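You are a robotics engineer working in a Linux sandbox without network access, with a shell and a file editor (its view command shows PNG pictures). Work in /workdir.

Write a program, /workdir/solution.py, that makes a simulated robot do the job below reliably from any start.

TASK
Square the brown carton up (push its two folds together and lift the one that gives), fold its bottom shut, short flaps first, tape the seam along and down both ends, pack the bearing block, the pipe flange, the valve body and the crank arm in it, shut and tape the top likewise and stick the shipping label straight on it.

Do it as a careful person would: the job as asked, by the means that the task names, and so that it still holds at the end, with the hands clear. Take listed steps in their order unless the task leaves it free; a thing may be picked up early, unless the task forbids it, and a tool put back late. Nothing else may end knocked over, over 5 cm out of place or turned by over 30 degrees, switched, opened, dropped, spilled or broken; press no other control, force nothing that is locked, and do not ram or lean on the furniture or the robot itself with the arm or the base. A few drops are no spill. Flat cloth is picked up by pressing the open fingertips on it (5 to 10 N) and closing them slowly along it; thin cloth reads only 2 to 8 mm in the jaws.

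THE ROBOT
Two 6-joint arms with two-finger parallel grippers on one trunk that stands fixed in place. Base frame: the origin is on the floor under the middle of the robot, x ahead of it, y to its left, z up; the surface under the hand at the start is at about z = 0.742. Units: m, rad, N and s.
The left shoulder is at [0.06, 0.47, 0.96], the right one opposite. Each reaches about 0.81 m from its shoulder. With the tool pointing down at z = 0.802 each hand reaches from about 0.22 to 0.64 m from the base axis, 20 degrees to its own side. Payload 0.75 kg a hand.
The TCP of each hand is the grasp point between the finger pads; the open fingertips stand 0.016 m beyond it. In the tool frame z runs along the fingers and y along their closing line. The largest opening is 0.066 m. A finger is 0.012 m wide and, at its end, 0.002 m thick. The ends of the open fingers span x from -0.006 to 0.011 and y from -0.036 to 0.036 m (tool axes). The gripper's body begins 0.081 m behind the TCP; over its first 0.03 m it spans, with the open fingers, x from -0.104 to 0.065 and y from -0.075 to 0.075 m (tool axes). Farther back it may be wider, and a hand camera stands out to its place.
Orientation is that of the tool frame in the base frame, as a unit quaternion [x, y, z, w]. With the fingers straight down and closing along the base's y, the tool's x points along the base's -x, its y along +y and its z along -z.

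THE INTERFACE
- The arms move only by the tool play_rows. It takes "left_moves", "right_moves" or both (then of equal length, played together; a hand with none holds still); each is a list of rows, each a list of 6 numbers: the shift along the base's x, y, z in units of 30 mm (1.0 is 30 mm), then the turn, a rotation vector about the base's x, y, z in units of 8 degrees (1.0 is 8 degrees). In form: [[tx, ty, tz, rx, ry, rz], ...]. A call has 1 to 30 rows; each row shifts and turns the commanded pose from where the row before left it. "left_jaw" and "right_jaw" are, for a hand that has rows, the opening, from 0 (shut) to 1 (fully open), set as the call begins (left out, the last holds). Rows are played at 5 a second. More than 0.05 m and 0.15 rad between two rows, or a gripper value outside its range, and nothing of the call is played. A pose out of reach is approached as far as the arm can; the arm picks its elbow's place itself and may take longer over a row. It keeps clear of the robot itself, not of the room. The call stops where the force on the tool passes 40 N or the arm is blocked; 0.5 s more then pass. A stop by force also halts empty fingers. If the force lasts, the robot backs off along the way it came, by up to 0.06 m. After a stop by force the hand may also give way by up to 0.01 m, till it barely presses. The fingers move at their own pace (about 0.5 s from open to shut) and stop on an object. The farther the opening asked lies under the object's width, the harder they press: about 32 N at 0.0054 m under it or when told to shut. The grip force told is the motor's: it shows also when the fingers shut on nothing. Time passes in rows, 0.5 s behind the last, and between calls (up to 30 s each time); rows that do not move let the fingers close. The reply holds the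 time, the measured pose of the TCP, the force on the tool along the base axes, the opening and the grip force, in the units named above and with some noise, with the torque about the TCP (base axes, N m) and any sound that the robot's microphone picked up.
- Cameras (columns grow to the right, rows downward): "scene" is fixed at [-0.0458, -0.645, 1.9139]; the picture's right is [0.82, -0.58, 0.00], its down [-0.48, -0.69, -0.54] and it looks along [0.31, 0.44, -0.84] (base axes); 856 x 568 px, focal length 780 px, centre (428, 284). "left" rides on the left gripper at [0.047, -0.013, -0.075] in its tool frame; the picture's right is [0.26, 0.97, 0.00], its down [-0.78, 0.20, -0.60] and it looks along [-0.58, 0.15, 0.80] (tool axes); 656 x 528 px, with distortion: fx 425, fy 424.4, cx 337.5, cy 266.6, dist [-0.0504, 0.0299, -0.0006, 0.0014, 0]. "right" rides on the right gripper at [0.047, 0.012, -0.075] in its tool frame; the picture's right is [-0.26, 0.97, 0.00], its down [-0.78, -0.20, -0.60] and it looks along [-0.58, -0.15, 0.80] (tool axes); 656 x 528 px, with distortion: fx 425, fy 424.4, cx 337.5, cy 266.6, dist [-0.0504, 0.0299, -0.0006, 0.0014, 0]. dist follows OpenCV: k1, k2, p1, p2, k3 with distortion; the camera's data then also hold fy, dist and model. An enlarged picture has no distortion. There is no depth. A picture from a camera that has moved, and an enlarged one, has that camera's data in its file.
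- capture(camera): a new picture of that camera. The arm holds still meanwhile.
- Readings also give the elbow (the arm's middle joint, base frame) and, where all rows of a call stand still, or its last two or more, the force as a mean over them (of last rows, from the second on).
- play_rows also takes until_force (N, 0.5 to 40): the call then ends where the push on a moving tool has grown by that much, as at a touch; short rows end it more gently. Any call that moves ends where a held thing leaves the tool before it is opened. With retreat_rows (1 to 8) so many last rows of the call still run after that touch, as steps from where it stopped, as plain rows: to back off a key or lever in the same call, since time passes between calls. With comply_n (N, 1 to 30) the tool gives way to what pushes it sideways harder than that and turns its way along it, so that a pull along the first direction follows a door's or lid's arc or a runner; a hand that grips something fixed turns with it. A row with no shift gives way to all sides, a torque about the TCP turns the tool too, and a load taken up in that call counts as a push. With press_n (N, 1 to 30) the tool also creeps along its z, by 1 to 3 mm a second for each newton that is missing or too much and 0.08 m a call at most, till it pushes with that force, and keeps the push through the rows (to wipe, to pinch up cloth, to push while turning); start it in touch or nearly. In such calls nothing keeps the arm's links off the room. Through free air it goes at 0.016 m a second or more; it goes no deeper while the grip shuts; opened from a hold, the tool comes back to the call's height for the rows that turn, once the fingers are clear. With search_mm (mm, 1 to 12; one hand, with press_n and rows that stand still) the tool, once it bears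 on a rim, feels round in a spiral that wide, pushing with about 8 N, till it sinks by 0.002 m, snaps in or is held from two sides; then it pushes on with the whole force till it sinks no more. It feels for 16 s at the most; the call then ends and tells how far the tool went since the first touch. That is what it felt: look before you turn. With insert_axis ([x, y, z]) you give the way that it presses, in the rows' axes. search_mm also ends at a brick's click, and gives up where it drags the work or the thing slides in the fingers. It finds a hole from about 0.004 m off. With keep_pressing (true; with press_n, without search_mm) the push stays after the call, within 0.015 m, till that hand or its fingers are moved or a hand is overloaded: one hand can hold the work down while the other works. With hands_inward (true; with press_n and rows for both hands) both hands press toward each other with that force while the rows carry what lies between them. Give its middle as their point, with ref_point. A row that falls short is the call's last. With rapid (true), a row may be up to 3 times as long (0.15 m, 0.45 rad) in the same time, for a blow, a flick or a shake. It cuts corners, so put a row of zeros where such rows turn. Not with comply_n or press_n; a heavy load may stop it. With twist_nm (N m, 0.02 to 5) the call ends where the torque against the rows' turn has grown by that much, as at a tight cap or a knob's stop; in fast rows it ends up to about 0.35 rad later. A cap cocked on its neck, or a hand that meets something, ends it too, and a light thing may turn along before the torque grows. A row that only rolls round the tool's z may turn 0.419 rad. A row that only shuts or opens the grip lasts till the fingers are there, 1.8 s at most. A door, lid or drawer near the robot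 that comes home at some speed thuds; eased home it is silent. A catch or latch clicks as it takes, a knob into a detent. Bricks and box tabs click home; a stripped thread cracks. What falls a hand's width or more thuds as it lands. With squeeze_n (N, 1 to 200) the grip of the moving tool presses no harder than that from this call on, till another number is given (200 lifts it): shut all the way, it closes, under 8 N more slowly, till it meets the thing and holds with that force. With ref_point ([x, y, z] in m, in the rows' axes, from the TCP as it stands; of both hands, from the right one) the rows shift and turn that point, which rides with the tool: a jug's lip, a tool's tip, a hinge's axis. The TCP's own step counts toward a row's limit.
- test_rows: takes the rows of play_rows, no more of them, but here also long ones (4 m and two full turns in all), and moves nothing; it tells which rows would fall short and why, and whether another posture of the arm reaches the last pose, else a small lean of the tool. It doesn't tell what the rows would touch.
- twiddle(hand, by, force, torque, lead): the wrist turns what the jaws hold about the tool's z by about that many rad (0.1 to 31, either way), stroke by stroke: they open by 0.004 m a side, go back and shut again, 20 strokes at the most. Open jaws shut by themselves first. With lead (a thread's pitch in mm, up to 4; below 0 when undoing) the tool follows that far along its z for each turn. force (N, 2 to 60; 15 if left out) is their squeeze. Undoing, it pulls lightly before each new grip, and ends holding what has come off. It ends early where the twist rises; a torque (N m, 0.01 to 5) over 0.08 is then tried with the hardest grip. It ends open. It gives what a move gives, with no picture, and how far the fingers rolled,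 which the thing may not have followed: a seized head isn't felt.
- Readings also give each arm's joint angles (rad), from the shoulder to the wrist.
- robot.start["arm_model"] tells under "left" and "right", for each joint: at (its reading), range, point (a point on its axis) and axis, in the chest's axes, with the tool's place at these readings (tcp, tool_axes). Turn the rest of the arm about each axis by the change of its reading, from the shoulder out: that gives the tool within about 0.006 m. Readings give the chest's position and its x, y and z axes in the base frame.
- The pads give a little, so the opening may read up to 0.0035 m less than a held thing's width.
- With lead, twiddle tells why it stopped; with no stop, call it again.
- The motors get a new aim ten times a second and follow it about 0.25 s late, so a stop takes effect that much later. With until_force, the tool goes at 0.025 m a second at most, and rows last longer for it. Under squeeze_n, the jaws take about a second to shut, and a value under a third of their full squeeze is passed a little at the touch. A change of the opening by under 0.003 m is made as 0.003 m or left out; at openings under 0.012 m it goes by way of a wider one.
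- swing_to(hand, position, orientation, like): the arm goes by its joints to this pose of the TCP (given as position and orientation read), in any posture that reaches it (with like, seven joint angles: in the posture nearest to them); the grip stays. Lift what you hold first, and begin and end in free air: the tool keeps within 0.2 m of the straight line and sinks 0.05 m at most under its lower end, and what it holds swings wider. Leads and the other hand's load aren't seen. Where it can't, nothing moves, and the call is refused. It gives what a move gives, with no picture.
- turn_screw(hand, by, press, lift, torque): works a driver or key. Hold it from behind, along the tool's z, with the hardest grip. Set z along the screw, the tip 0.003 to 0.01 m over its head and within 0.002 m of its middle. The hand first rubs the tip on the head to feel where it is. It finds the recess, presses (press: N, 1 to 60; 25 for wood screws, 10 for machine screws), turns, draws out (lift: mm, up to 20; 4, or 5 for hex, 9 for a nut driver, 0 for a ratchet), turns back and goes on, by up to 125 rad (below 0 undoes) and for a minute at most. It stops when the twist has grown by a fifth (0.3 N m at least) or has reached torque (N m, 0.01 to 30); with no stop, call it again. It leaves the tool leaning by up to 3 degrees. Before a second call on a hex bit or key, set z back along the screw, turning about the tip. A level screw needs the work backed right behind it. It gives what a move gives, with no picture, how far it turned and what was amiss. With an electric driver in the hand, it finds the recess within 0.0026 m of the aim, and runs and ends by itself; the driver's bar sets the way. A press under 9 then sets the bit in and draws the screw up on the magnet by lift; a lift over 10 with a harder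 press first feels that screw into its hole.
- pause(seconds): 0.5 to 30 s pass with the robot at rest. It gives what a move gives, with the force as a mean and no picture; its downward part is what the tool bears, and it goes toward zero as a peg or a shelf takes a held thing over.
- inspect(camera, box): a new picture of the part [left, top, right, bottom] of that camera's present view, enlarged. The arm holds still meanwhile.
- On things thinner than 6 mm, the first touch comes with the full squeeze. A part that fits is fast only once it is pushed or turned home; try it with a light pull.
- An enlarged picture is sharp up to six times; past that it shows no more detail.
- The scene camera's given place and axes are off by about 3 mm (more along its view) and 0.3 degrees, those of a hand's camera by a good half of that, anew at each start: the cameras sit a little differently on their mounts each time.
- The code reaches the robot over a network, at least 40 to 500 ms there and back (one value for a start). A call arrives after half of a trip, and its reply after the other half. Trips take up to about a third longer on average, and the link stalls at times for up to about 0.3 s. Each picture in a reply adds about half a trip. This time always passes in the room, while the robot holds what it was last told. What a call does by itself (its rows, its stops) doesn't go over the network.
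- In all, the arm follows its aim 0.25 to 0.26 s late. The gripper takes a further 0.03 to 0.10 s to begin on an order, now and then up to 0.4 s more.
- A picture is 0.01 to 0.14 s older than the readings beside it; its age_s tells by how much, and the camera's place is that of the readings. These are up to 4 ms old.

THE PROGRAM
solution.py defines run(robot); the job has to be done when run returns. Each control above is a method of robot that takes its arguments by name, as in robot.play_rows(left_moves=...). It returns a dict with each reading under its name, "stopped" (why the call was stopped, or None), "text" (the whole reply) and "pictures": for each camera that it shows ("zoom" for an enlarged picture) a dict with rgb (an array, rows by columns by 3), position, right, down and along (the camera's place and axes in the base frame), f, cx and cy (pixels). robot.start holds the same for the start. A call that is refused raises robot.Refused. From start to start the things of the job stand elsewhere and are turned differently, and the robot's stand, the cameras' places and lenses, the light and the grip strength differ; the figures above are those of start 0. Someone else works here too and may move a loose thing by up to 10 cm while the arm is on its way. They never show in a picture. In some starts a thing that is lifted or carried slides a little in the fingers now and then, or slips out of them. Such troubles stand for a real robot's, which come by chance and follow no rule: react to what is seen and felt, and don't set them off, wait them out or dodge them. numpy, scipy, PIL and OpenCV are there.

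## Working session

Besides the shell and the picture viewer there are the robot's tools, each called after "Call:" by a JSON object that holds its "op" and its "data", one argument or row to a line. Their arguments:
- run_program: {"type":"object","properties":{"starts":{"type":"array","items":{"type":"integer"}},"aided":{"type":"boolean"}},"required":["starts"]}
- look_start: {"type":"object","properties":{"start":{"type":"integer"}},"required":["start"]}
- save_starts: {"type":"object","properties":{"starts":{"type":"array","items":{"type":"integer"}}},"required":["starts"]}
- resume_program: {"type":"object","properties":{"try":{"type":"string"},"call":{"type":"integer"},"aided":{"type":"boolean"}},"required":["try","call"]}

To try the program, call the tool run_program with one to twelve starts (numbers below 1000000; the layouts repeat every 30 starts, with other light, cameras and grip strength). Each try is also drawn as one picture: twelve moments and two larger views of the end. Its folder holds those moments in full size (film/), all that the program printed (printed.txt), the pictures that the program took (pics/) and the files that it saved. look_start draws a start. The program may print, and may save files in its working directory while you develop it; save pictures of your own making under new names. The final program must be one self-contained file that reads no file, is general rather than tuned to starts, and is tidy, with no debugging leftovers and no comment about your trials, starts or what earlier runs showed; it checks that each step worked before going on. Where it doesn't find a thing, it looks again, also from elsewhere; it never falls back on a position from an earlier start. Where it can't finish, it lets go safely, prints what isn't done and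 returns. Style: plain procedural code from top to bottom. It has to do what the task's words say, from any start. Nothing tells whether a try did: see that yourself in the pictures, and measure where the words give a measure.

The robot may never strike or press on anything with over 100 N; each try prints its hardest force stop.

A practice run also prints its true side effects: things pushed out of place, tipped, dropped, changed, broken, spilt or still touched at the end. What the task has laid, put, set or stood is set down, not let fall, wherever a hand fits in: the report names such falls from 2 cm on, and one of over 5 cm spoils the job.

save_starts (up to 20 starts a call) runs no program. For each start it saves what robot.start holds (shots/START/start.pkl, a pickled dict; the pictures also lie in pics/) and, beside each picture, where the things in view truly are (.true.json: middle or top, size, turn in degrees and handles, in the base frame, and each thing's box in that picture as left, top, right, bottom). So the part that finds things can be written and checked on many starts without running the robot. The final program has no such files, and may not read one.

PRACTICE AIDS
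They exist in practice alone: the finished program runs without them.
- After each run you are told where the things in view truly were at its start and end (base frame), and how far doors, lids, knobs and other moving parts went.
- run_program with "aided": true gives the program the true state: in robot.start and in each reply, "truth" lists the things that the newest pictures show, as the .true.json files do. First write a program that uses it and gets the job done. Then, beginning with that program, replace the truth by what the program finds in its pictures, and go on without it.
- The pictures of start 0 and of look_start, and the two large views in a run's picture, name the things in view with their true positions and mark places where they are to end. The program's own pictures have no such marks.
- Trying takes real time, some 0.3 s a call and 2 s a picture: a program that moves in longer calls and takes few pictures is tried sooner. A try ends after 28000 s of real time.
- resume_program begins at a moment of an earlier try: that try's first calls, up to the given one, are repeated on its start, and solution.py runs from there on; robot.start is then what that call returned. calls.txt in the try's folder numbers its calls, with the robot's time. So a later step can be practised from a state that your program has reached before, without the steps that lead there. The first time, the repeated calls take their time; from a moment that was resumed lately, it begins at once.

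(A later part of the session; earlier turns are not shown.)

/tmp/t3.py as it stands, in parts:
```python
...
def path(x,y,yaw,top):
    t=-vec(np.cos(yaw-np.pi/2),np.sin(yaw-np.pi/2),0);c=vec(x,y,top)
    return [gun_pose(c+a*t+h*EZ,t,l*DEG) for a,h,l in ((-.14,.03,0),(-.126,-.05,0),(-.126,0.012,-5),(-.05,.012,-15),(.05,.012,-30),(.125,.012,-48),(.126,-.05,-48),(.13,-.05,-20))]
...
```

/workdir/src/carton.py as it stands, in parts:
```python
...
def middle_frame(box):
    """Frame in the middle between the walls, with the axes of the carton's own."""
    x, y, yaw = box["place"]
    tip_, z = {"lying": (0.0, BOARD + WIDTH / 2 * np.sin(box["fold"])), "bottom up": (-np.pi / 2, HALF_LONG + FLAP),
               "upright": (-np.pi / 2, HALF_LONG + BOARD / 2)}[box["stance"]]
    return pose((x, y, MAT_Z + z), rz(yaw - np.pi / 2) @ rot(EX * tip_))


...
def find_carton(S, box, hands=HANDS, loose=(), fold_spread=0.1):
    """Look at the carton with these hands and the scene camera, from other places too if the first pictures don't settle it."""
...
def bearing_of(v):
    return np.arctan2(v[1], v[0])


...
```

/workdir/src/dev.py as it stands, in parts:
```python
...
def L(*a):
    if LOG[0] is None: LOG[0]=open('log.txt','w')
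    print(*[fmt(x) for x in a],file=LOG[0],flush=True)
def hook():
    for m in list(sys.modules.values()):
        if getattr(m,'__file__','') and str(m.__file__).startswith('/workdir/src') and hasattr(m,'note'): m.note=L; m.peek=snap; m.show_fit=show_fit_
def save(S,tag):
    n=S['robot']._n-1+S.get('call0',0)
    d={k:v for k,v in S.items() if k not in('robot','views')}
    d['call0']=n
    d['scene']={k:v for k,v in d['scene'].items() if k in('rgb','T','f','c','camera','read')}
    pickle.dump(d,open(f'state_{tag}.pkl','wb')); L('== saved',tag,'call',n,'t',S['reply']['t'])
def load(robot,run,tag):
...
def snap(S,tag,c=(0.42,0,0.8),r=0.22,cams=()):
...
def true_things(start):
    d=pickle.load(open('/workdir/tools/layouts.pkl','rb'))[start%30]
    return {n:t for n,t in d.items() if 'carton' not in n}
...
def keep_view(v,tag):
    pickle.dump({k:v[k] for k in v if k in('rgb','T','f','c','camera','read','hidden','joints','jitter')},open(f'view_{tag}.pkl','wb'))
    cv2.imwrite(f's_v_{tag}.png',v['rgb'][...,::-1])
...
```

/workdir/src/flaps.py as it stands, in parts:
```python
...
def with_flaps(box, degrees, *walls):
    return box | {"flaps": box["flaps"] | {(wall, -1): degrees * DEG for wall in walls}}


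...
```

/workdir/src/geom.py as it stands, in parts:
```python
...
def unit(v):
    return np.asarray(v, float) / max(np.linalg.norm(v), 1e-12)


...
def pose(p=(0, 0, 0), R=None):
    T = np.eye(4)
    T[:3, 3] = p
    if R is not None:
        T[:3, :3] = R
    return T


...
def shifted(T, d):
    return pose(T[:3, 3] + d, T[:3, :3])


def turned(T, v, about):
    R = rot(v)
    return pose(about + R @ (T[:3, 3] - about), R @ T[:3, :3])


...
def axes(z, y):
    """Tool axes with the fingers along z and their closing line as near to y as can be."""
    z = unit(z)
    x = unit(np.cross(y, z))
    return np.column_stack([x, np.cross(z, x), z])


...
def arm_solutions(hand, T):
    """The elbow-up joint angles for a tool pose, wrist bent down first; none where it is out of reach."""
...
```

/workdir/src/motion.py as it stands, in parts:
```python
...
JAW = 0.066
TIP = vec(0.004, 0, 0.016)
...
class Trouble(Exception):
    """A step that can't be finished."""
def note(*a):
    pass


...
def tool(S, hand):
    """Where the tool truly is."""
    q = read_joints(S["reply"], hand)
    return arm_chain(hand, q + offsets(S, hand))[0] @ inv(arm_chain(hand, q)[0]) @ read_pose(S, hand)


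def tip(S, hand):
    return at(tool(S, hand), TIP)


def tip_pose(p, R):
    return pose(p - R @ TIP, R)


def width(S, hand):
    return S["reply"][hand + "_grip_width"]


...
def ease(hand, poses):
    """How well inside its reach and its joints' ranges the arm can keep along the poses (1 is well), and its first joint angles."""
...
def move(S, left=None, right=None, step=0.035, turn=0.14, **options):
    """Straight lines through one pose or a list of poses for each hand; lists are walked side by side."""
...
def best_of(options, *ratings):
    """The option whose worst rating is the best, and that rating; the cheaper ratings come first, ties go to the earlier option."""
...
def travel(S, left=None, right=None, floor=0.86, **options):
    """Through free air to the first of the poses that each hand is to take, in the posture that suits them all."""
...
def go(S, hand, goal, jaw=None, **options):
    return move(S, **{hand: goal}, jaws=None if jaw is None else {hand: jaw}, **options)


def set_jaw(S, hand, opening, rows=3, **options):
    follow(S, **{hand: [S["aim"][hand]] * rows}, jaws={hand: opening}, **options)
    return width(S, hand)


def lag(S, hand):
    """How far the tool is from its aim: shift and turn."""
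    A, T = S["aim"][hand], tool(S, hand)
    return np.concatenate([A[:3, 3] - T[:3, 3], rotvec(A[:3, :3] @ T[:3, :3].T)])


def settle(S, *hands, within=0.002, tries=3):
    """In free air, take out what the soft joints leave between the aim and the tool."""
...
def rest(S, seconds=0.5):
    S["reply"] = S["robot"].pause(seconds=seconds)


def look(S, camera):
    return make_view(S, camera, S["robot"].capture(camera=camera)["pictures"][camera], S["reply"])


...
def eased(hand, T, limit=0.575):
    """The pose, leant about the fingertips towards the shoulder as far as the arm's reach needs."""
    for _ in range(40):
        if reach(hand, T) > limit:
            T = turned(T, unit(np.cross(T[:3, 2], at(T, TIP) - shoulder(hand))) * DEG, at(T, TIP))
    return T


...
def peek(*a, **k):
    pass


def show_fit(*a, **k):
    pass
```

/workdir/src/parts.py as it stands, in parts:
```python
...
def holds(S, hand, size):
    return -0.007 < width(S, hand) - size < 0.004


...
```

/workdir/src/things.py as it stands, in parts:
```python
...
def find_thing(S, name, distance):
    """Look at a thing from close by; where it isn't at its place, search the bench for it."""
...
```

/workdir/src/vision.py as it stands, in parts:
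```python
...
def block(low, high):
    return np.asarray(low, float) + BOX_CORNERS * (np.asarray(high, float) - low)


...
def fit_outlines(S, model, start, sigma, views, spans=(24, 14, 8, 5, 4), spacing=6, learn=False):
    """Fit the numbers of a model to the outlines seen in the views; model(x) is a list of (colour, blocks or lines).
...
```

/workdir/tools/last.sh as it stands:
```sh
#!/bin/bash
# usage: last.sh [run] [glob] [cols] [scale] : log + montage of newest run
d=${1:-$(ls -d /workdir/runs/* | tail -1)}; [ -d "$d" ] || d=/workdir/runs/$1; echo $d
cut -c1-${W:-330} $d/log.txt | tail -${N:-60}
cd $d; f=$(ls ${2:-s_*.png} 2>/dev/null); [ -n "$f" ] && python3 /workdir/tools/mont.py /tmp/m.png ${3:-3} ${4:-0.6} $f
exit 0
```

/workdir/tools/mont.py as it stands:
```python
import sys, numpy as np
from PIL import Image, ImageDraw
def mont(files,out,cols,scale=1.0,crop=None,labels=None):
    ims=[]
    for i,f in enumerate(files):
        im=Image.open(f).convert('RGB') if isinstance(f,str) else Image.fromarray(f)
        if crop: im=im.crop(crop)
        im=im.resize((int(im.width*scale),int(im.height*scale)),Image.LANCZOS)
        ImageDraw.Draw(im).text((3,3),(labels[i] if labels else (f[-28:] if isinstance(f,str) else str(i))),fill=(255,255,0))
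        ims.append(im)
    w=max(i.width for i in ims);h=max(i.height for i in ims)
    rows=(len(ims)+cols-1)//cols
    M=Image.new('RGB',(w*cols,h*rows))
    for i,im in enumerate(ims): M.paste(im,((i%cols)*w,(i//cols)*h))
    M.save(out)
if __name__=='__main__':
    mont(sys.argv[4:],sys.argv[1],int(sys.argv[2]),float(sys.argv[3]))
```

```bash
cd /workdir; cp src/gun.py tools/gun_old.py; cat > src/gun.py <<'EOF'
from parts import *

# ---------------------------------------------------------------- the tape gun

# The gun's frame lies in the middle of its outline: x from the handle to the roller, z out of the hub.
ROLLER, GUN_NOSE, GUN_PINCH, GUN_MIDDLE = vec(0.1415, -0.050, 0.0), vec(0.150, -0.045, -0.029), vec(-0.046, -0.018, -0.018), vec(0.025, -0.005, -0.003)
GUN_WEIGHT, HANDLE_WIDTH, DROOP = 3.0, 0.023, 34 * DEG
GUN_HANDLE = np.array([block(vec(-0.1535, -0.029, -0.016) + cut, vec(-0.024, -0.007, 0.016) - cut)
                       for cut in (0.004 * (1 - unit(way)) for way in BOX_CORNERS[1:7])])
GUN_ROLL = np.array([at(pose((0.0355, 0.0092, 0), rz(k * 15 * DEG)), block((-0.054, -0.0071, -0.024), (0.054, 0.0071, 0.024))) for k in range(12)])


def gun_grip(droop):
    """The tool in the gun's frame, once the gun has swung down about the fingertips by this much."""
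    return tip_pose(GUN_PINCH, ry(-droop) @ axes(-EZ, -EY))


def droop_of(grip):
    return np.arctan2(grip[0, 2], -grip[2, 2])


def gun_pose(roller, way, lean):
    """The gun with its roller at a point and rolling a way; its handle trails by the lean."""
    R = np.column_stack([-EZ, -way, np.cross(EZ, way)]) @ rz(-lean)
    return pose(roller - R @ ROLLER, R)


def lying_gun(S):
    return shifted(S["things"]["tape gun"], -GUN_NOSE[2] * EZ)


def askew_grip(G):
    """The turn about the handle and about the vertical that the wrist needs to take the lying gun."""
    turns = sorted(((roll * DEG, yaw * DEG) for roll in range(-12, 13, 2) for yaw in range(0, -19, -2)), key=lambda a: abs(a[0]) + abs(a[1]))
    return best_of(turns, lambda a: ease("right", [G @ turned(gun_grip(0), (a[0], 0, a[1]), GUN_PINCH)])[0] / 0.3)[0]


def raised_gun(G, pitch, back):
    """The gun with its nose on the bench and its handle raised, drawn back by a share of what the handle would swing ahead."""
    gun = turned(np.eye(4), EY * pitch, GUN_NOSE)
    return G @ shifted(gun, back * EX * (GUN_PINCH - at(gun, GUN_PINCH)))


def fit_grip(S, guess):
    """The tool in the gun's frame as the hand's camera shows it, or None where the gun isn't in the jaws."""
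    if not holds(S, "right", HANDLE_WIDTH):
        return None
    view, T = look(S, "right"), tool(S, "right")
    view["hidden"][:] = 0

    def grip(x):
        return turned(shifted(guess, x[:3]), x[3:], at(guess, TIP) + x[:3])

    def model(x):
        return [("red", at(T @ inv(grip(x)), solids)) for solids in (GUN_HANDLE, GUN_ROLL)]

    fits = [fit_outlines(S, model, vec(0, 0, 0, 0, swing, 0), (0.01, 0.0007, 0.005, 0.01, 0.15, 0.01), [view], (40, 28, 18, 12, 8, 5)) for swing in (0, -0.2, 0.2)]
    x, _, counts = max(fits, key=lambda fit: fit[2][0, 1])
    note("grip", x[:3] * 1000, x[3:] / DEG, droop_of(grip(x)) / DEG, [(round(f[0][4] / DEG, 1), *f[2][0]) for f in fits])
    show_fit([view], model(x))
    return grip(x) if counts[0, 1] > 60 else guess


def carry_gun(S, grip):
    S["grip"], S["point"]["right"], S["load"]["right"] = grip, at(inv(grip), ROLLER), (at(inv(grip), GUN_MIDDLE), GUN_WEIGHT)


def let_go_of_gun(S):
    S["grip"], S["point"]["right"], S["load"]["right"], S["push"]["right"] = None, TIP, (TIP, 0.0), np.zeros(3)
    set_jaw(S, "right", 0.05, squeeze_n=200)
    go(S, "right", eased("right", shifted(S["aim"]["right"], 0.10 * EZ)), step=0.02)


def take_gun(S):
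    """Pinch the handle lightly and raise it, so that the gun swings in the jaws; then grip hard and lift it by standing it on its nose."""
    for _ in range(4):
        find_thing(S, "tape gun", 0.34)
        G = lying_gun(S)
        roll, yaw = askew_grip(G)
        T = G @ turned(gun_grip(0), (roll, 0, yaw), GUN_PINCH)
        travel(S, right=shifted(T, 0.07 * EZ), jaws={"right": 0.055}, floor=0.85)
        go(S, "right", shifted(T, 0.035 * EZ), step=0.015)
        settle(S, "right")
        if not go(S, "right", T, step=0.012):
            settle(S, "right", tries=2)
            set_jaw(S, "right", 0.0, 7, squeeze_n=20)
        if holds(S, "right", HANDLE_WIDTH):
            poses = [raised_gun(G @ turned(np.eye(4), EZ * (yaw - s * 12 * DEG), GUN_PINCH), s * 62 * DEG, 1 + 0.4 * s) @ gun_grip(min(s * 62 * DEG, DROOP))
                     for s in np.linspace(0, 1, 10)[1:]]
            note("raise", roll / DEG, yaw / DEG, ease("right", poses)[0])
            S["load"]["right"] = (TIP, 0.7 * GUN_WEIGHT)
            go(S, "right", poses[:5], step=0.012)
            peek(S, "swung")
            set_jaw(S, "right", 0.0, 2, squeeze_n=200)
            go(S, "right", poses[5:], step=0.015)
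            peek(S, "stood")
            carry_gun(S, gun_grip(DROOP))
            if not go(S, "right", shifted(poses[-1], 0.05 * EZ), step=0.015) and holds(S, "right", HANDLE_WIDTH):
                return
        let_go_of_gun(S)
    raise Trouble("the tape gun doesn't stay in the hand")


def lay_gun_down(S):
    """The nose comes down first; then the handle, which swings back in the jaws."""
    G, grip = lying_gun(S), S["grip"]
    G = G @ turned(np.eye(4), EZ * (askew_grip(G)[1] - 6 * DEG), vec(0, 0, 0))
    poses = [raised_gun(G, s * 50 * DEG, 1.0) @ turned(grip, EY * droop_of(grip) * max(0.0, 1 - s / 0.7), at(grip, TIP)) for s in np.linspace(1, 0, 8)]
    note("lay", ease("right", poses)[0])
    S["push"]["right"] = np.zeros(3)
    travel(S, right=eased("right", shifted(poses[0], 0.12 * EZ)), floor=1.05)
    go(S, "right", shifted(poses[0], 0.03 * EZ), step=0.02)
    settle(S, "right", within=0.004)
    peek(S, "nose")
    go(S, "right", poses[0], step=0.01)
    S["load"]["right"] = (TIP, 0.5 * GUN_WEIGHT)
    go(S, "right", poses[1:-1], step=0.012)
    S["load"]["right"] = (TIP, 0.0)
    go(S, "right", [poses[-1]] * 3, step=0.008)
    note("laid", lag(S, "right") * 1000)
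    peek(S, "laid")
    let_go_of_gun(S)


# ---------------------------------------------------------------- taping

END = LENGTH / 2 + BOARD


def seam_frame(box):
    """Frame on the middle of the shut carton's top, with x along the seam towards the robot."""
    return pose((*box["place"][:2], middle_frame(box)[2, 3] + HALF_LONG + BOARD / 2), rz(box["place"][2] + np.pi / 2))


def heard(S, sound):
    return any(sound in line for line in S["reply"]["text"].split("\n") if line.startswith("heard"))


def roller_at(S, run):
    """Where the roller is by the joints: along the seam, beside it and over the top."""
    return at(inv(run["frame"]), at(tool(S, "right"), S["point"]["right"]))


def taping_pose(S, run, place, lean):
    return gun_pose(at(run["frame"], place), run["frame"][:3, 0], lean * DEG) @ S["grip"]


def check_grip(S):
    grip = fit_grip(S, S["grip"])
    if grip is None:
        raise Trouble("the tape gun has slipped out of the hand")
    carry_gun(S, grip)


def roll_to(S, run, place, lean, push):
    """Aim the roller at a place with a push, both in the seam's frame; a side push keeps it on the seam. Returns how far it stays behind."""
    S["push"]["right"] = run["frame"][:3, :3] @ (push + run["aside"] * EY)
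    if go(S, "right", taping_pose(S, run, place, lean), step=0.007, turn=0.05):
        raise Trouble("the tape gun is blocked")
    behind = place - roller_at(S, run)
    run["aside"] = np.clip(run["aside"] + 150 * behind[1], -3.0, 3.0)
    note("roll", (place * 1000).round(), round(lean), push.round(1), "lag", (behind * 1000).round(1), round(run["aside"], 1), [l[:22] for l in S["reply"]["text"].split("\n") if l.startswith("heard")])
    return behind


def roll_on(S, run, normal, press, until, leans):
    """Roll on over a face till the given place, bearing on it with a set force and pulling as hard as the tape needs."""
    ahead = np.cross(normal, EY)
    place = roller_at(S, run) * vec(1, 0, 1)
    count = max(1, int(np.ceil((until - place @ ahead) / 0.013)))
    step = (until - place @ ahead) / count * ahead
    for lean in np.linspace(*leans, count + 1)[1:]:
        behind = roll_to(S, run, place + step, lean, press * normal + run["drag"] * ahead)
        place = place + step - 0.6 * np.clip(behind @ normal, -0.008, 0.008) * normal
        run["drag"] = np.clip(run["drag"] + (90 if ahead[0] else 180) * behind @ ahead, 0.0, 6.0)


def round_corner(S, run, normal, press, lean, past, limit):
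    """Creep on along a face till the push takes the roller round the edge."""
    ahead = np.cross(normal, EY)
    start = roller_at(S, run) * vec(1, 0, 1)
    for distance in np.arange(0.004, limit, 0.004):
        if -roll_to(S, run, start + distance * ahead, lean, press * normal + run["drag"] * ahead) @ normal > past:
            return
    raise Trouble("the tape gun doesn't come round the carton's edge")


def hold_beside_seam(S, frame):
    """The left hand gets out of the gun's way and holds the carton down by its left flap."""
    poses = [frame @ tip_pose(vec(-0.02, -0.056, 0), axes(vec(-np.sin(tilt) * np.sin(skew), np.sin(tilt) * np.cos(skew), -np.cos(tilt)), sense * EX))
             for tilt in (35 * DEG, 45 * DEG) for skew in (0, 20 * DEG) for sense in (1, -1)]
    T = best_of(poses, lambda T: ease("left", [T])[0] / 0.7)[0]
    start, S["push"]["left"] = S["aim"]["left"], np.zeros(3)
    go(S, "left", [shifted(start, frame[:3, :3] @ away) for away in ((0, 0, 0), (0.02, 0, 0.03), (0.03, -0.11, 0.03))], step=0.015)
    travel(S, left=shifted(T, frame[:3, :3] @ (0, -0.04, 0.03)), floor=frame[2, 3] + 0.03, jaws={"left": JAW})
    go(S, "left", shifted(T, 0.012 * EZ))
    settle(S, "left")
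    S["push"]["left"] = -11 * EZ
    go(S, "left", T, step=0.003)


def lay_tape(S, box):
    """Up the far wall, along the seam and down the near wall, where tipping the gun cuts the tape."""
    run, start = {"frame": seam_frame(box), "drag": 2.0, "aside": 0.0}, vec(-END - 0.035, 0, -0.060)
    travel(S, right=taping_pose(S, run, vec(start[0], 0.08, 0.035), 0), floor=run["frame"][2, 3] + 0.2)
    rest(S)
    check_grip(S)
    go(S, "right", [taping_pose(S, run, start * vec(1, 0, 0), 0), taping_pose(S, run, start, 0)], step=0.015)
    settle(S, "right")
    peek(S, "beside")
    go(S, "right", taping_pose(S, run, start + 0.017 * EX, 0), step=0.005)
    for ahead in (0.023, 0.029):
        roll_to(S, run, start + ahead * EX, 0, 3.0 * EX)
    roll_on(S, run, EX, 3.0, -0.002, (0, -3))
    round_corner(S, run, EX, 3.5, -3, 0.014, 0.034)
    roll_on(S, run, -EZ, 5.0, -0.06, (-3, -3))
    check_grip(S)
    roll_on(S, run, -EZ, 5.0, 0.0, (-3, -3))
    peek(S, "middle")
    hold_beside_seam(S, run["frame"])
    check_grip(S)
    roll_on(S, run, -EZ, 5.0, END - 0.012, (-3, -64))
    round_corner(S, run, -EZ, 3.5, -64, 0.006, 0.06)
    roll_on(S, run, -EX, 3.0, 0.055, (-64, -64))
    peek(S, "near")
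    place = roller_at(S, run) * vec(1, 0, 1)
    for lean in range(-56, -20, 5):
        roll_to(S, run, place, lean, -3.0 * EX - EZ)
        if heard(S, "snap"):
            break
    roll_to(S, run, place + 0.035 * EX, lean, np.zeros(3))
    S["push"]["left"] = np.zeros(3)
    move(S, [S["aim"]["left"], shifted(S["aim"]["left"], run["frame"][:3, :3] @ (0, -0.03, 0.04))],
         [S["aim"]["right"], taping_pose(S, run, vec(0.15, 0.03, 0.05), -30)], step=0.015)
    peek(S, "off")
EOF
cat > /tmp/t.py <<'EOF'
import sys; sys.path[:0]=['/workdir/src','/workdir/tools']
from gun import *
import gun
from dev import *
# reach of raising and laying on all layouts
for s in range(30):
    t=true_things(s).get('red tape gun')
    if t is None: continue
    G=pose((*t['centre'][:2],.769),rz(t['yaw']*DEG));roll,yaw=askew_grip(G)
    T=G @ turned(gun_grip(0), (roll, 0, yaw), GUN_PINCH)
    poses = [raised_gun(G @ turned(np.eye(4), EZ * (yaw - s * 12 * DEG), GUN_PINCH), s * 62 * DEG, 1 + 0.4 * s) @ gun_grip(min(s * 62 * DEG, DROOP)) for s in np.linspace(0, 1, 10)[1:]]
    grip=gun_grip(38*DEG)
    G2 = G @ turned(np.eye(4), EZ * (yaw - 6 * DEG), vec(0, 0, 0))
    lay = [raised_gun(G2, s * 50 * DEG, 1.0) @ turned(grip, EY * droop_of(grip) * max(0.0, 1 - s / 0.7), at(grip, TIP)) for s in np.linspace(1, 0, 8)]
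    print(s,t['centre'][:2],t['yaw'],round(roll/DEG),round(yaw/DEG),'%.2f'%ease('right',[T])[0],[round(ease('right',[P])[0],1) for P in poses[::2]],round(ease('right',[shifted(poses[-1],.05*EZ)])[0],1),[round(ease('right',[P])[0],1) for P in lay[::2]+lay[-1:]])
EOF
python3 /tmp/t.py | sed 's/np.float64//g; s/[()]//g'
```

```text
26 [0.552, -0.399] 2.0 -10 0 0.35 [0.0, 0.1, 0.2, 0.2, 0.3] 0.3 [0.1, 0.2, 0.2, 0.2, 0.2]
```

```bash
cd /workdir; python3 - <<'EOF'
import re
s=open('src/gun.py').read()
a=s.index('def askew_grip');b=s.index('def raised_gun')
s=s[:a]+'''def within_wrist(G, about, more=0.0):
    """The lying gun, turned about one of its points as far as the wrist's roll needs, and more."""
    roll = arm_solutions("right", G @ gun_grip(0))[0][5]
    return G @ turned(np.eye(4), EZ * np.sign(roll) * (max(0.0, abs(roll) - 161 * DEG) + more), about)


'''+s[b:]
s=s.replace('''        roll, yaw = askew_grip(G)
        T = G @ turned(gun_grip(0), (roll, 0, yaw), GUN_PINCH)
''','''        T = within_wrist(G, GUN_PINCH) @ gun_grip(0)
''')
s=s.replace('''raised_gun(G @ turned(np.eye(4), EZ * (yaw - s * 12 * DEG), GUN_PINCH), s * 62 * DEG, 1 + 0.4 * s)''','''raised_gun(within_wrist(G, GUN_PINCH, s * 12 * DEG), s * 62 * DEG, 1 + 0.4 * s)''')
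s=s.replace('note("raise", roll / DEG, yaw / DEG, ease','note("raise", ease')
s=s.replace('''    G, grip = lying_gun(S), S["grip"]
    G = G @ turned(np.eye(4), EZ * (askew_grip(G)[1] - 6 * DEG), vec(0, 0, 0))
''','''    G, grip = within_wrist(lying_gun(S), GUN_PINCH), S["grip"]
''')
open('src/gun.py','w').write(s)
EOF
cat > /tmp/t.py <<'EOF'
import sys; sys.path[:0]=['/workdir/src','/workdir/tools']
from gun import *
for x in (.5,.62):
 for y in (-.3,-.41):
  for yw in (-10,4,12,25):
    G=pose((x,y,.769),rz(yw*DEG));T=within_wrist(G,GUN_PINCH)@gun_grip(0)
    poses = [raised_gun(within_wrist(G, GUN_PINCH, s * 12 * DEG), s * 62 * DEG, 1 + 0.4 * s) @ gun_grip(min(s * 62 * DEG, DROOP)) for s in np.linspace(0, 1, 10)[1:]]
    grip=gun_grip(38*DEG)
    G2 = within_wrist(G,GUN_PINCH)
    lay = [raised_gun(G2, s * 50 * DEG, 1.0) @ turned(grip, EY * droop_of(grip) * max(0.0, 1 - s / 0.7), at(grip, TIP)) for s in np.linspace(1, 0, 8)]
    print(x,y,yw,round(bearing_of(G2[:3,0])/DEG),'%.2f'%ease('right',[T])[0],[round(ease('right',[P])[0],1) for P in poses[::2]],round(ease('right',[shifted(poses[-1],.05*EZ)])[0],1),[round(ease('right',[P])[0],1) for P in lay[::2]+lay[-1:]])
EOF
python3 /tmp/t.py | sed 's/np.float64//g; s/[()]//g'
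```

```text
0.5 -0.3 -10 -10 0.77 [0.8, 0.9, 1.0, 0.9, 0.9] 1.0 [0.6, 0.8, 0.8, 0.8, 0.8]
0.5 -0.3 4 2 0.39 [0.4, 0.5, 0.6, 0.6, 0.6] 0.6 [0.3, 0.4, 0.4, 0.4, 0.4]
0.5 -0.3 12 1 0.39 [0.4, 0.5, 0.6, 0.6, 0.6] 0.6 [0.3, 0.4, 0.4, 0.4, 0.4]
0.5 -0.3 25 37 0.39 [0.4, 0.5, 0.6, 0.6, 0.6] 0.7 [0.3, 0.4, 0.4, 0.4, 0.4]
0.5 -0.41 -10 -12 0.39 [0.4, 0.5, 0.6, 0.5, 0.6] 0.6 [0.3, 0.4, 0.4, 0.4, 0.4]
0.5 -0.41 4 -13 0.39 [0.4, 0.5, 0.6, 0.5, 0.6] 0.6 [0.3, 0.4, 0.4, 0.4, 0.4]
0.5 -0.41 12 24 0.39 [0.4, 0.5, 0.6, 0.5, 0.6] 0.6 [0.3, 0.4, 0.4, 0.4, 0.4]
0.5 -0.41 25 25 0.47 [0.5, 0.6, 0.7, 0.6, 0.6] 0.7 [0.4, 0.5, 0.5, 0.5, 0.5]
0.62 -0.3 -10 -10 0.63 [0.7, 0.8, 0.8, 0.5, 0.1] -9.2 [0.2, 0.7, 0.7, 0.6, 0.6]
0.62 -0.3 4 -3 0.39 [0.4, 0.5, 0.6, 0.5, 0.0] -9.3 [0.1, 0.4, 0.4, 0.4, 0.4]
0.62 -0.3 12 -4 0.39 [0.4, 0.5, 0.6, 0.4, -0.0] -9.3 [0.1, 0.4, 0.4, 0.4, 0.4]
0.62 -0.3 25 33 0.39 [0.4, 0.5, 0.6, 0.3, -9.1] -9.4 [0.0, 0.4, 0.4, 0.4, 0.4]
0.62 -0.41 -10 -13 0.39 [0.4, 0.5, 0.6, 0.6, 0.4] 0.1 [0.3, 0.4, 0.4, 0.4, 0.4]
0.62 -0.41 4 -15 0.39 [0.4, 0.5, 0.6, 0.6, 0.4] 0.1 [0.3, 0.4, 0.4, 0.4, 0.4]
0.62 -0.41 12 23 0.39 [0.4, 0.5, 0.6, 0.6, 0.3] 0.0 [0.3, 0.4, 0.4, 0.4, 0.4]
0.62 -0.41 25 25 0.49 [0.5, 0.6, 0.7, 0.7, 0.2] -0.1 [0.3, 0.5, 0.5, 0.5, 0.5]
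```

```bash
cd /workdir; python3 - <<'EOF'
s=open('src/gun.py').read()
a=s.index('def raised_gun');b=s.index('def fit_grip')
s=s[:a]+'''def raised_gun(G, pitch):
    """The gun with its handle raised and its nose on the bench, drawn back to where the arm reaches it well."""
    gun = turned(np.eye(4), EY * pitch, GUN_NOSE)
    return G @ shifted(gun, EX * (GUN_PINCH - at(gun, GUN_PINCH) - max(0.0, G[0, 3] - 0.47) * pitch ** 2 / 1.2))


'''+s[b:]
s=s.replace(', s * 62 * DEG, 1 + 0.4 * s)',', s * 62 * DEG)').replace('s * 50 * DEG, 1.0)','s * 50 * DEG)')
open('src/gun.py','w').write(s)
EOF
sed -i 's/, s \* 62 \* DEG, 1 + 0.4 \* s)/, s * 62 * DEG)/; s/s \* 50 \* DEG, 1.0)/s * 50 * DEG)/' /tmp/t.py; python3 /tmp/t.py | sed 's/np.float64//g; s/[()]//g' | tail -8
cat > solution.py <<'EOF'
import sys; sys.path[:0]=['/workdir/src','/workdir/tools']
from gun import *
from dev import *
import gun
hook()
def run(robot):
    S=load(robot,'069_start8','long')
    box=S['box']
    def pk(S,tag):
        rr=snap(S,tag,c=tip(S,'right')-0.06*EZ,r=0.17);g=[t for t in rr['truth'] if 'gun' in t['name']]
        L('   ',[(t['centre'],t['yaw'],t['tilt']) for t in g],(tool(S,'right')@inv(S['grip']))[:3,3] if S.get('grip') is not None else '',S['reply']['right_grasp_force'],width(S,'right'),lag(S,'right')[:3]*1000)
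    gun.peek=pk
    box=find_carton(S,with_flaps(box,90,*WALLS),hands=['right'])
    take_gun(S)
    save(S,'gun')
    lay_tape(S,box)
    save(S,'cut')
    lay_gun_down(S)
    box=find_carton(S,box)
    save(S,'taped')
    for h in HANDS: keep_view(look(S,h),h)
    snap(S,'end',c=(.4,-.1,.8),r=.25)
EOF
```

```text
0.62 -0.3 -10 -10 0.63 [0.7, 0.8, 0.9, 0.9, 1.0] 1.0 [0.7, 0.7, 0.7, 0.6, 0.6]
0.62 -0.3 4 -3 0.39 [0.4, 0.5, 0.6, 0.7, 0.8] 0.9 [0.4, 0.5, 0.4, 0.4, 0.4]
0.62 -0.3 12 -4 0.39 [0.4, 0.5, 0.6, 0.7, 0.8] 0.9 [0.4, 0.5, 0.4, 0.4, 0.4]
0.62 -0.3 25 33 0.39 [0.4, 0.5, 0.6, 0.7, 0.8] 0.8 [0.4, 0.5, 0.4, 0.4, 0.4]
0.62 -0.41 -10 -13 0.39 [0.4, 0.5, 0.6, 0.7, 0.8] 0.8 [0.4, 0.5, 0.4, 0.4, 0.4]
0.62 -0.41 4 -15 0.39 [0.4, 0.5, 0.6, 0.7, 0.8] 0.8 [0.4, 0.5, 0.4, 0.4, 0.4]
0.62 -0.41 12 23 0.39 [0.4, 0.5, 0.6, 0.7, 0.8] 0.8 [0.4, 0.5, 0.4, 0.4, 0.4]
0.62 -0.41 25 25 0.49 [0.5, 0.6, 0.7, 0.8, 0.9] 0.9 [0.5, 0.6, 0.5, 0.5, 0.5]
```

Call:
{"op": "resume_program", "data": {
  "try": "069_start8",
  "call": 594,
  "aided": true
}}

```text
start 8: the program crashed; ended at 952 s after 78 calls; force stops 0; side effects: ct box front top is still touched; ct gun is still touched; picture: runs/071_start8/film.png
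truly, at the start (base frame, m): brown carton middle [0.447, 0.015, 0.744], turned -75.0 degrees; bearing block middle [0.4, 0.297, 0.754], turned 110.0 degrees; brown carton inside top [0.404, 0.003, 0.82], turned -75.0 degrees; pipe flange middle [0.323, -0.298, 0.757], turned 79.0 degrees; valve body middle [0.474, 0.313, 0.757], turned -98.0 degrees; crank arm middle [0.445, -0.506, 0.752], turned -4.0 degrees; shipping label middle [0.586, 0.265, 0.815], turned -107.0 degrees; brown carton back bottom flap middle [0.4, -0.153, 0.753], turned to 0.0 degrees (shut 90.0, open 0.0); brown carton front bottom flap middle [0.361, -0.008, 0.744], turned to 0.0 degrees (shut 90.0, open 0.0); brown carton left wall middle [0.438, 0.049, 0.75], turned to 2.0 degrees (shut 90.0, open 0.0); brown carton left bottom flap middle [0.356, 0.027, 0.75], turned to 0.0 degrees (shut 90.0, open 0.0); brown carton back wall middle [0.485, -0.13, 0.753], turned to 178.0 degrees (shut 90.0, open 0.0); brown carton left top flap middle [0.52, 0.07, 0.75], turned to 0.0 degrees (shut 90.0, open 0.0); label feeder middle [0.611, 0.258, 0.777], turned -107.0 degrees; brown carton front top flap middle [0.533, 0.037, 0.744], turned to 0.0 degrees (shut 90.0, open 0.0); brown carton back top flap middle [0.571, -0.107, 0.753], turned to 0.0 degrees (shut 90.0, open 0.0)
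truly, at the end (base frame, m): brown carton middle [0.404, 0.045, 0.794], turned -22.0 degrees; shipping label middle [0.586, 0.265, 0.815], turned -107.0 degrees; brown carton front top flap middle [0.39, 0.01, 0.845], turned to 90.3 degrees (shut 90.0, open 0.0); brown carton right top flap middle [0.443, -0.052, 0.841], turned to 90.0 degrees (shut 90.0, open 0.0); red tape gun middle [0.124, 0.05, 0.967], turned -18.0 degrees; brown carton back top flap middle [0.358, -0.06, 0.845], turned to 90.0 degrees (shut 90.0, open 0.0); brown carton left top flap middle [0.306, 0.001, 0.841], turned to 90.0 degrees (shut 90.0, open 0.0); brown carton right wall middle [0.478, -0.067, 0.794], turned to 91.3 degrees (shut 90.0, open 0.0); brown carton right bottom flap middle [0.443, -0.052, 0.747], turned to 89.7 degrees (shut 90.0, open 0.0); brown carton back bottom flap middle [0.358, -0.06, 0.744], turned to 90.0 degrees (shut 90.0, open 0.0); brown carton back wall middle [0.344, -0.096, 0.794], turned to 88.7 degrees (shut 90.0, open 0.0); brown carton left wall middle [0.27, 0.016, 0.794], turned to 91.3 degrees (shut 90.0, open 0.0); label feeder middle [0.611, 0.258, 0.777], turned -107.0 degrees
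truly, parts that move: brown carton back bottom flap turns from 90 (shut) to 0 (open) degrees: 0 at the start, 0 to 90 on the way, 90 at the end; brown carton front bottom flap turns from 90 (shut) to 0 (open) degrees: 0 at the start, 0 to 0 on the way, 0 at the end; brown carton left wall turns from 90 (shut) to 0 (open) degrees: 2 at the start, 2 to 91.3 on the way, 91.3 at the end; brown carton left bottom flap turns from 90 (shut) to 0 (open) degrees: 0 at the start, 0 to 0 on the way, 0 at the end; brown carton back wall turns from 90 (shut) to 0 (open) degrees: 178 at the start, 88.7 to 178 on the way, 88.7 at the end; brown carton left top flap turns from 90 (shut) to 0 (open) degrees: 0 at the start, 0 to 90.2 on the way, 90 at the end; brown carton front top flap turns from 90 (shut) to 0 (open) degrees: 0 at the start, 0 to 90.3 on the way, 90.3 at the end; brown carton back top flap turns from 90 (shut) to 0 (open) degrees: 0 at the start, 0 to 90.3 on the way, 90 at the end
Traceback (most recent call last):
  File "solution.py", line 16, in run
    lay_tape(S,box)
    ~~~~~~~~^^^^^^^
  File "/workdir/src/gun.py", line 221, in lay_tape
    round_corner(S, run, -EZ, 3.5, -64, 0.006, 0.06)
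    ~~~~~~~~~~~~^^^^^^^^^^^^^^^^^^^^^^^^^^^^^^^^^^^^
  File "/workdir/src/gun.py", line 183, in round_corner
    raise Trouble("the tape gun doesn't come round the carton's edge")
motion.Trouble: the tape gun doesn't come round the carton's edge
```

```bash
cd /workdir; N=110 W=220 tools/last.sh "" 's_*.png' 4 0.55
```

```text
/workdir/runs/071_start8
carton fit [0.3839, -0.0353] 71.444 88.2822 [] 0.9944
spot tape gun [0.5258, -0.3913, -0.1815] 0.7984 1.0
raise 0.4706
swung carton [0.406, 0.04, 0.794] -19.0 90 ftf=90.3 kbf=90 ktf=90.3 kw=88.7 ltf=90.2 lw=91.3 rbf=89.7 rtf=90.2 rw=91.3
    [[[0.508, -0.39, 0.845], -18.0, 34]]  17.0 0.022 [-2.1039, 0.2098, 5.2445]
stood carton [0.406, 0.04, 0.794] -19.0 90 ftf=90.3 kbf=90 ktf=90.3 kw=88.7 ltf=90.2 lw=91.3 rbf=89.7 rtf=90.2 rw=91.3
    [[[0.468, -0.375, 0.886], -24.0, 61]]  27.6 0.0217 [-4.1807, 0.5022, 2.1043]
== saved gun call 614 t 877.4
grip [-0.4634, 0.3134, 1.2863] [0.0454, 0.3469, -0.1939] 33.653 [[0.3, np.int64(321), np.int64(82)], [-0.4, np.int64(325), np.int64(76)], [1.9, np.int64(324), np.int64(82)]]
beside carton [0.406, 0.04, 0.794] -19.0 90 ftf=90.3 kbf=90 ktf=90.3 kw=88.7 ltf=90.2 lw=91.3 rbf=89.7 rtf=90.2 rw=91.3
    [[[0.568, -0.095, 0.925], 78.0, 93]] [0.5725, -0.0993, 0.9279] 27.8 0.0217 [-0.2912, 0.7245, 0.3304]
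roll [-126.0, 0.0, -60.0] 0 [3.0, 0.0, 0.0] lag [-4.8, 0.2, -2.6] 0.0 ['heard: rip']
roll [-120.0, 0.0, -60.0] 0 [3.0, 0.0, 0.0] lag [-3.8, -1.8, -3.3] -0.2 []
roll [-116.0, 0.0, -46.0] -1 [3.0, 0.0, 2.0] lag [-5.8, 0.4, -5.2] -0.2 ['heard: snap, rip']
roll [-112.0, 0.0, -35.0] -1 [3.0, 0.0, 1.1] lag [-3.1, 1.1, -4.8] -0.0 ['heard: rip']
roll [-110.0, 0.0, -24.0] -2 [3.0, 0.0, 0.2] lag [-3.1, -1.6, 0.2] -0.3 []
roll [-109.0, 0.0, -13.0] -2 [3.0, 0.0, 0.2] lag [-1.9, -2.9, -0.0] -0.7 ['heard: rip']
roll [-107.0, 0.0, -2.0] -3 [3.0, 0.0, 0.2] lag [-2.0, -1.0, -0.3] -0.8 []
roll [-105.0, 0.0, 2.0] -3 [3.5, 0.0, 0.2] lag [-7.3, 4.2, -6.4] -0.2 ['heard: rip']
roll [-105.0, 0.0, 6.0] -3 [3.5, 0.0, 0.2] lag [-15.7, 7.9, -9.8] 1.0 []
roll [-80.0, 0.0, 16.0] -3 [0.2, 0.0, -5.0] lag [-2.9, -1.0, 0.3] 0.8 ['heard: rip']
roll [-70.0, 0.0, 16.0] -3 [0.0, 0.0, -5.0] lag [6.0, -2.3, 0.0] 0.5 []
roll [-60.0, 0.0, 16.0] -3 [0.5, 0.0, -5.0] lag [-0.1, -2.1, 0.0] 0.2 ['heard: rip']
grip [0.8847, 0.2282, -0.1329] [0.063, -1.791, -0.1254] 35.4438 [[-1.2, np.int64(332), np.int64(105)], [-1.8, np.int64(334), np.int64(109)], [-0.8, np.int64(338), np.int64(108)]]
roll [-48.0, 0.0, 16.0] -3 [0.5, 0.0, -5.0] lag [-3.2, -0.9, -0.0] 0.0 ['heard: rip']
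roll [-36.0, 0.0, 16.0] -3 [0.2, 0.0, -5.0] lag [0.3, -2.4, -0.1] -0.3 []
roll [-24.0, 0.0, 16.0] -3 [0.3, 0.0, -5.0] lag [-0.8, -0.2, 0.1] -0.4 []
roll [-12.0, 0.0, 16.0] -3 [0.2, 0.0, -5.0] lag [-1.1, -0.3, -0.0] -0.4 []
roll [-0.0, 0.0, 16.0] -3 [0.1, 0.0, -5.0] lag [-0.1, -0.3, -0.0] -0.4 []
middle carton [0.406, 0.04, 0.794] -19.0 90 ftf=90.3 kbf=90 ktf=90.3 kw=88.7 ltf=90.2 lw=91.3 rbf=89.7 rtf=90.2 rw=91.3
    [[[0.418, -0.045, 1.003], -34.0, 89]] [0.4233, -0.0469, 1.0073] 27.9 0.0217 [1.3794, -2.582, -0.1501]
grip [-5.8493, 0.1101, -0.3475] [0.1958, 0.0047, -0.0233] 35.439 [[0.0, np.int64(322), np.int64(165)], [-0.1, np.int64(327), np.int64(165)], [0.1, np.int64(318), np.int64(161)]]
roll [13.0, 0.0, 10.0] -11 [0.1, 0.0, -5.0] lag [-0.6, -3.4, -0.4] -1.0 []
roll [26.0, 0.0, 11.0] -18 [0.0, 0.0, -5.0] lag [-2.8, -3.0, -0.4] -1.4 []
roll [38.0, 0.0, 11.0] -26 [0.0, 0.0, -5.0] lag [-5.7, 0.1, -0.3] -1.4 []
roll [51.0, 0.0, 11.0] -34 [0.0, 0.0, -5.0] lag [-8.8, -0.4, -1.8] -1.4 ['heard: snap']
roll [64.0, 0.0, 12.0] -41 [0.0, 0.0, -5.0] lag [-7.7, 1.0, -0.0] -1.3 []
roll [76.0, 0.0, 12.0] -49 [0.0, 0.0, -5.0] lag [-6.1, 0.5, -0.1] -1.2 []
roll [89.0, 0.0, 12.0] -56 [0.0, 0.0, -5.0] lag [-5.1, 0.9, -0.3] -1.1 []
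roll [102.0, 0.0, 12.0] -64 [0.0, 0.0, -5.0] lag [-3.1, 1.9, -0.6] -0.8 []
roll [109.0, 0.0, 13.0] -64 [0.0, 0.0, -3.5] lag [-1.5, -0.2, -0.8] -0.8 []
roll [113.0, 0.0, 13.0] -64 [0.0, 0.0, -3.5] lag [-2.6, 0.3, -0.8] -0.8 []
roll [117.0, 0.0, 13.0] -64 [0.0, 0.0, -3.5] lag [-1.2, 0.3, -0.6] -0.7 []
roll [121.0, 0.0, 13.0] -64 [0.0, 0.0, -3.5] lag [-1.2, -0.1, -0.9] -0.8 []
roll [125.0, 0.0, 13.0] -64 [0.0, 0.0, -3.5] lag [-2.7, 0.6, -0.0] -0.7 []
roll [129.0, 0.0, 13.0] -64 [0.0, 0.0, -3.5] lag [-2.7, 0.1, 0.6] -0.7 []
roll [133.0, 0.0, 13.0] -64 [0.0, 0.0, -3.5] lag [-2.7, -0.1, 0.2] -0.7 []
roll [137.0, 0.0, 13.0] -64 [0.0, 0.0, -3.5] lag [-2.1, 0.1, 0.8] -0.6 []
roll [141.0, 0.0, 13.0] -64 [0.0, 0.0, -3.5] lag [-2.5, 0.5, 0.3] -0.6 []
roll [145.0, 0.0, 13.0] -64 [0.0, 0.0, -3.5] lag [-2.8, -0.7, -0.1] -0.7 []
roll [149.0, 0.0, 13.0] -64 [0.0, 0.0, -3.5] lag [-2.7, -1.0, 1.9] -0.8 []
roll [153.0, 0.0, 13.0] -64 [0.0, 0.0, -3.5] lag [-2.4, -1.0, 0.8] -1.0 []
roll [157.0, 0.0, 13.0] -64 [0.0, 0.0, -3.5] lag [-2.3, -0.7, 0.7] -1.1 []
roll [161.0, 0.0, 13.0] -64 [0.0, 0.0, -3.5] lag [-2.5, -0.4, 0.2] -1.1 []
```

View /tmp/m.png

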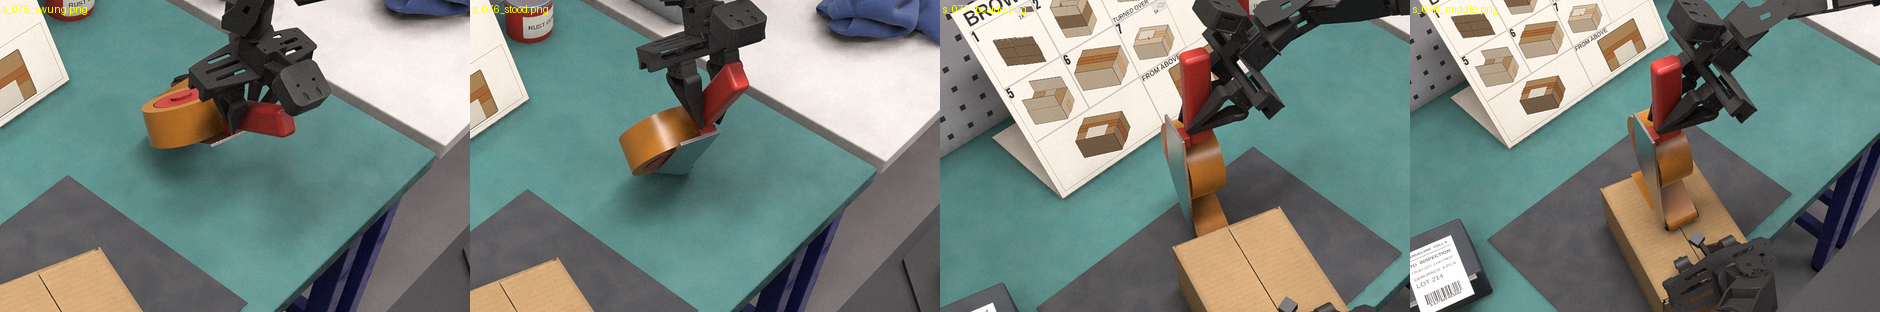

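```bash
cd /workdir/runs/071_start8; ls film pics | head -60; python3 /workdir/tools/mont.py /tmp/m.png 2 1.0 s_077*.png s_078*.png $(ls film/* | tail -2)
```

```text
film:
00_846s.png
01_846s.png
02_891s.png
03_891s.png
04_891s.png
05_891s.png
06_938s.png
07_938s.png
08_938s.png
09_938s.png
10_952s.png
11_952s.png

pics:
667_zoom.json
667_zoom.png
670_right.json
670_right.png
671_zoom.json
671_zoom.png
674_right.json
674_right.png
683_zoom.json
683_zoom.png
686_zoom.json
686_zoom.png
690_right.json
690_right.png
695_zoom.json
695_zoom.png
710_right.json
710_right.png
716_zoom.json
716_zoom.png
724_right.json
724_right.png
```

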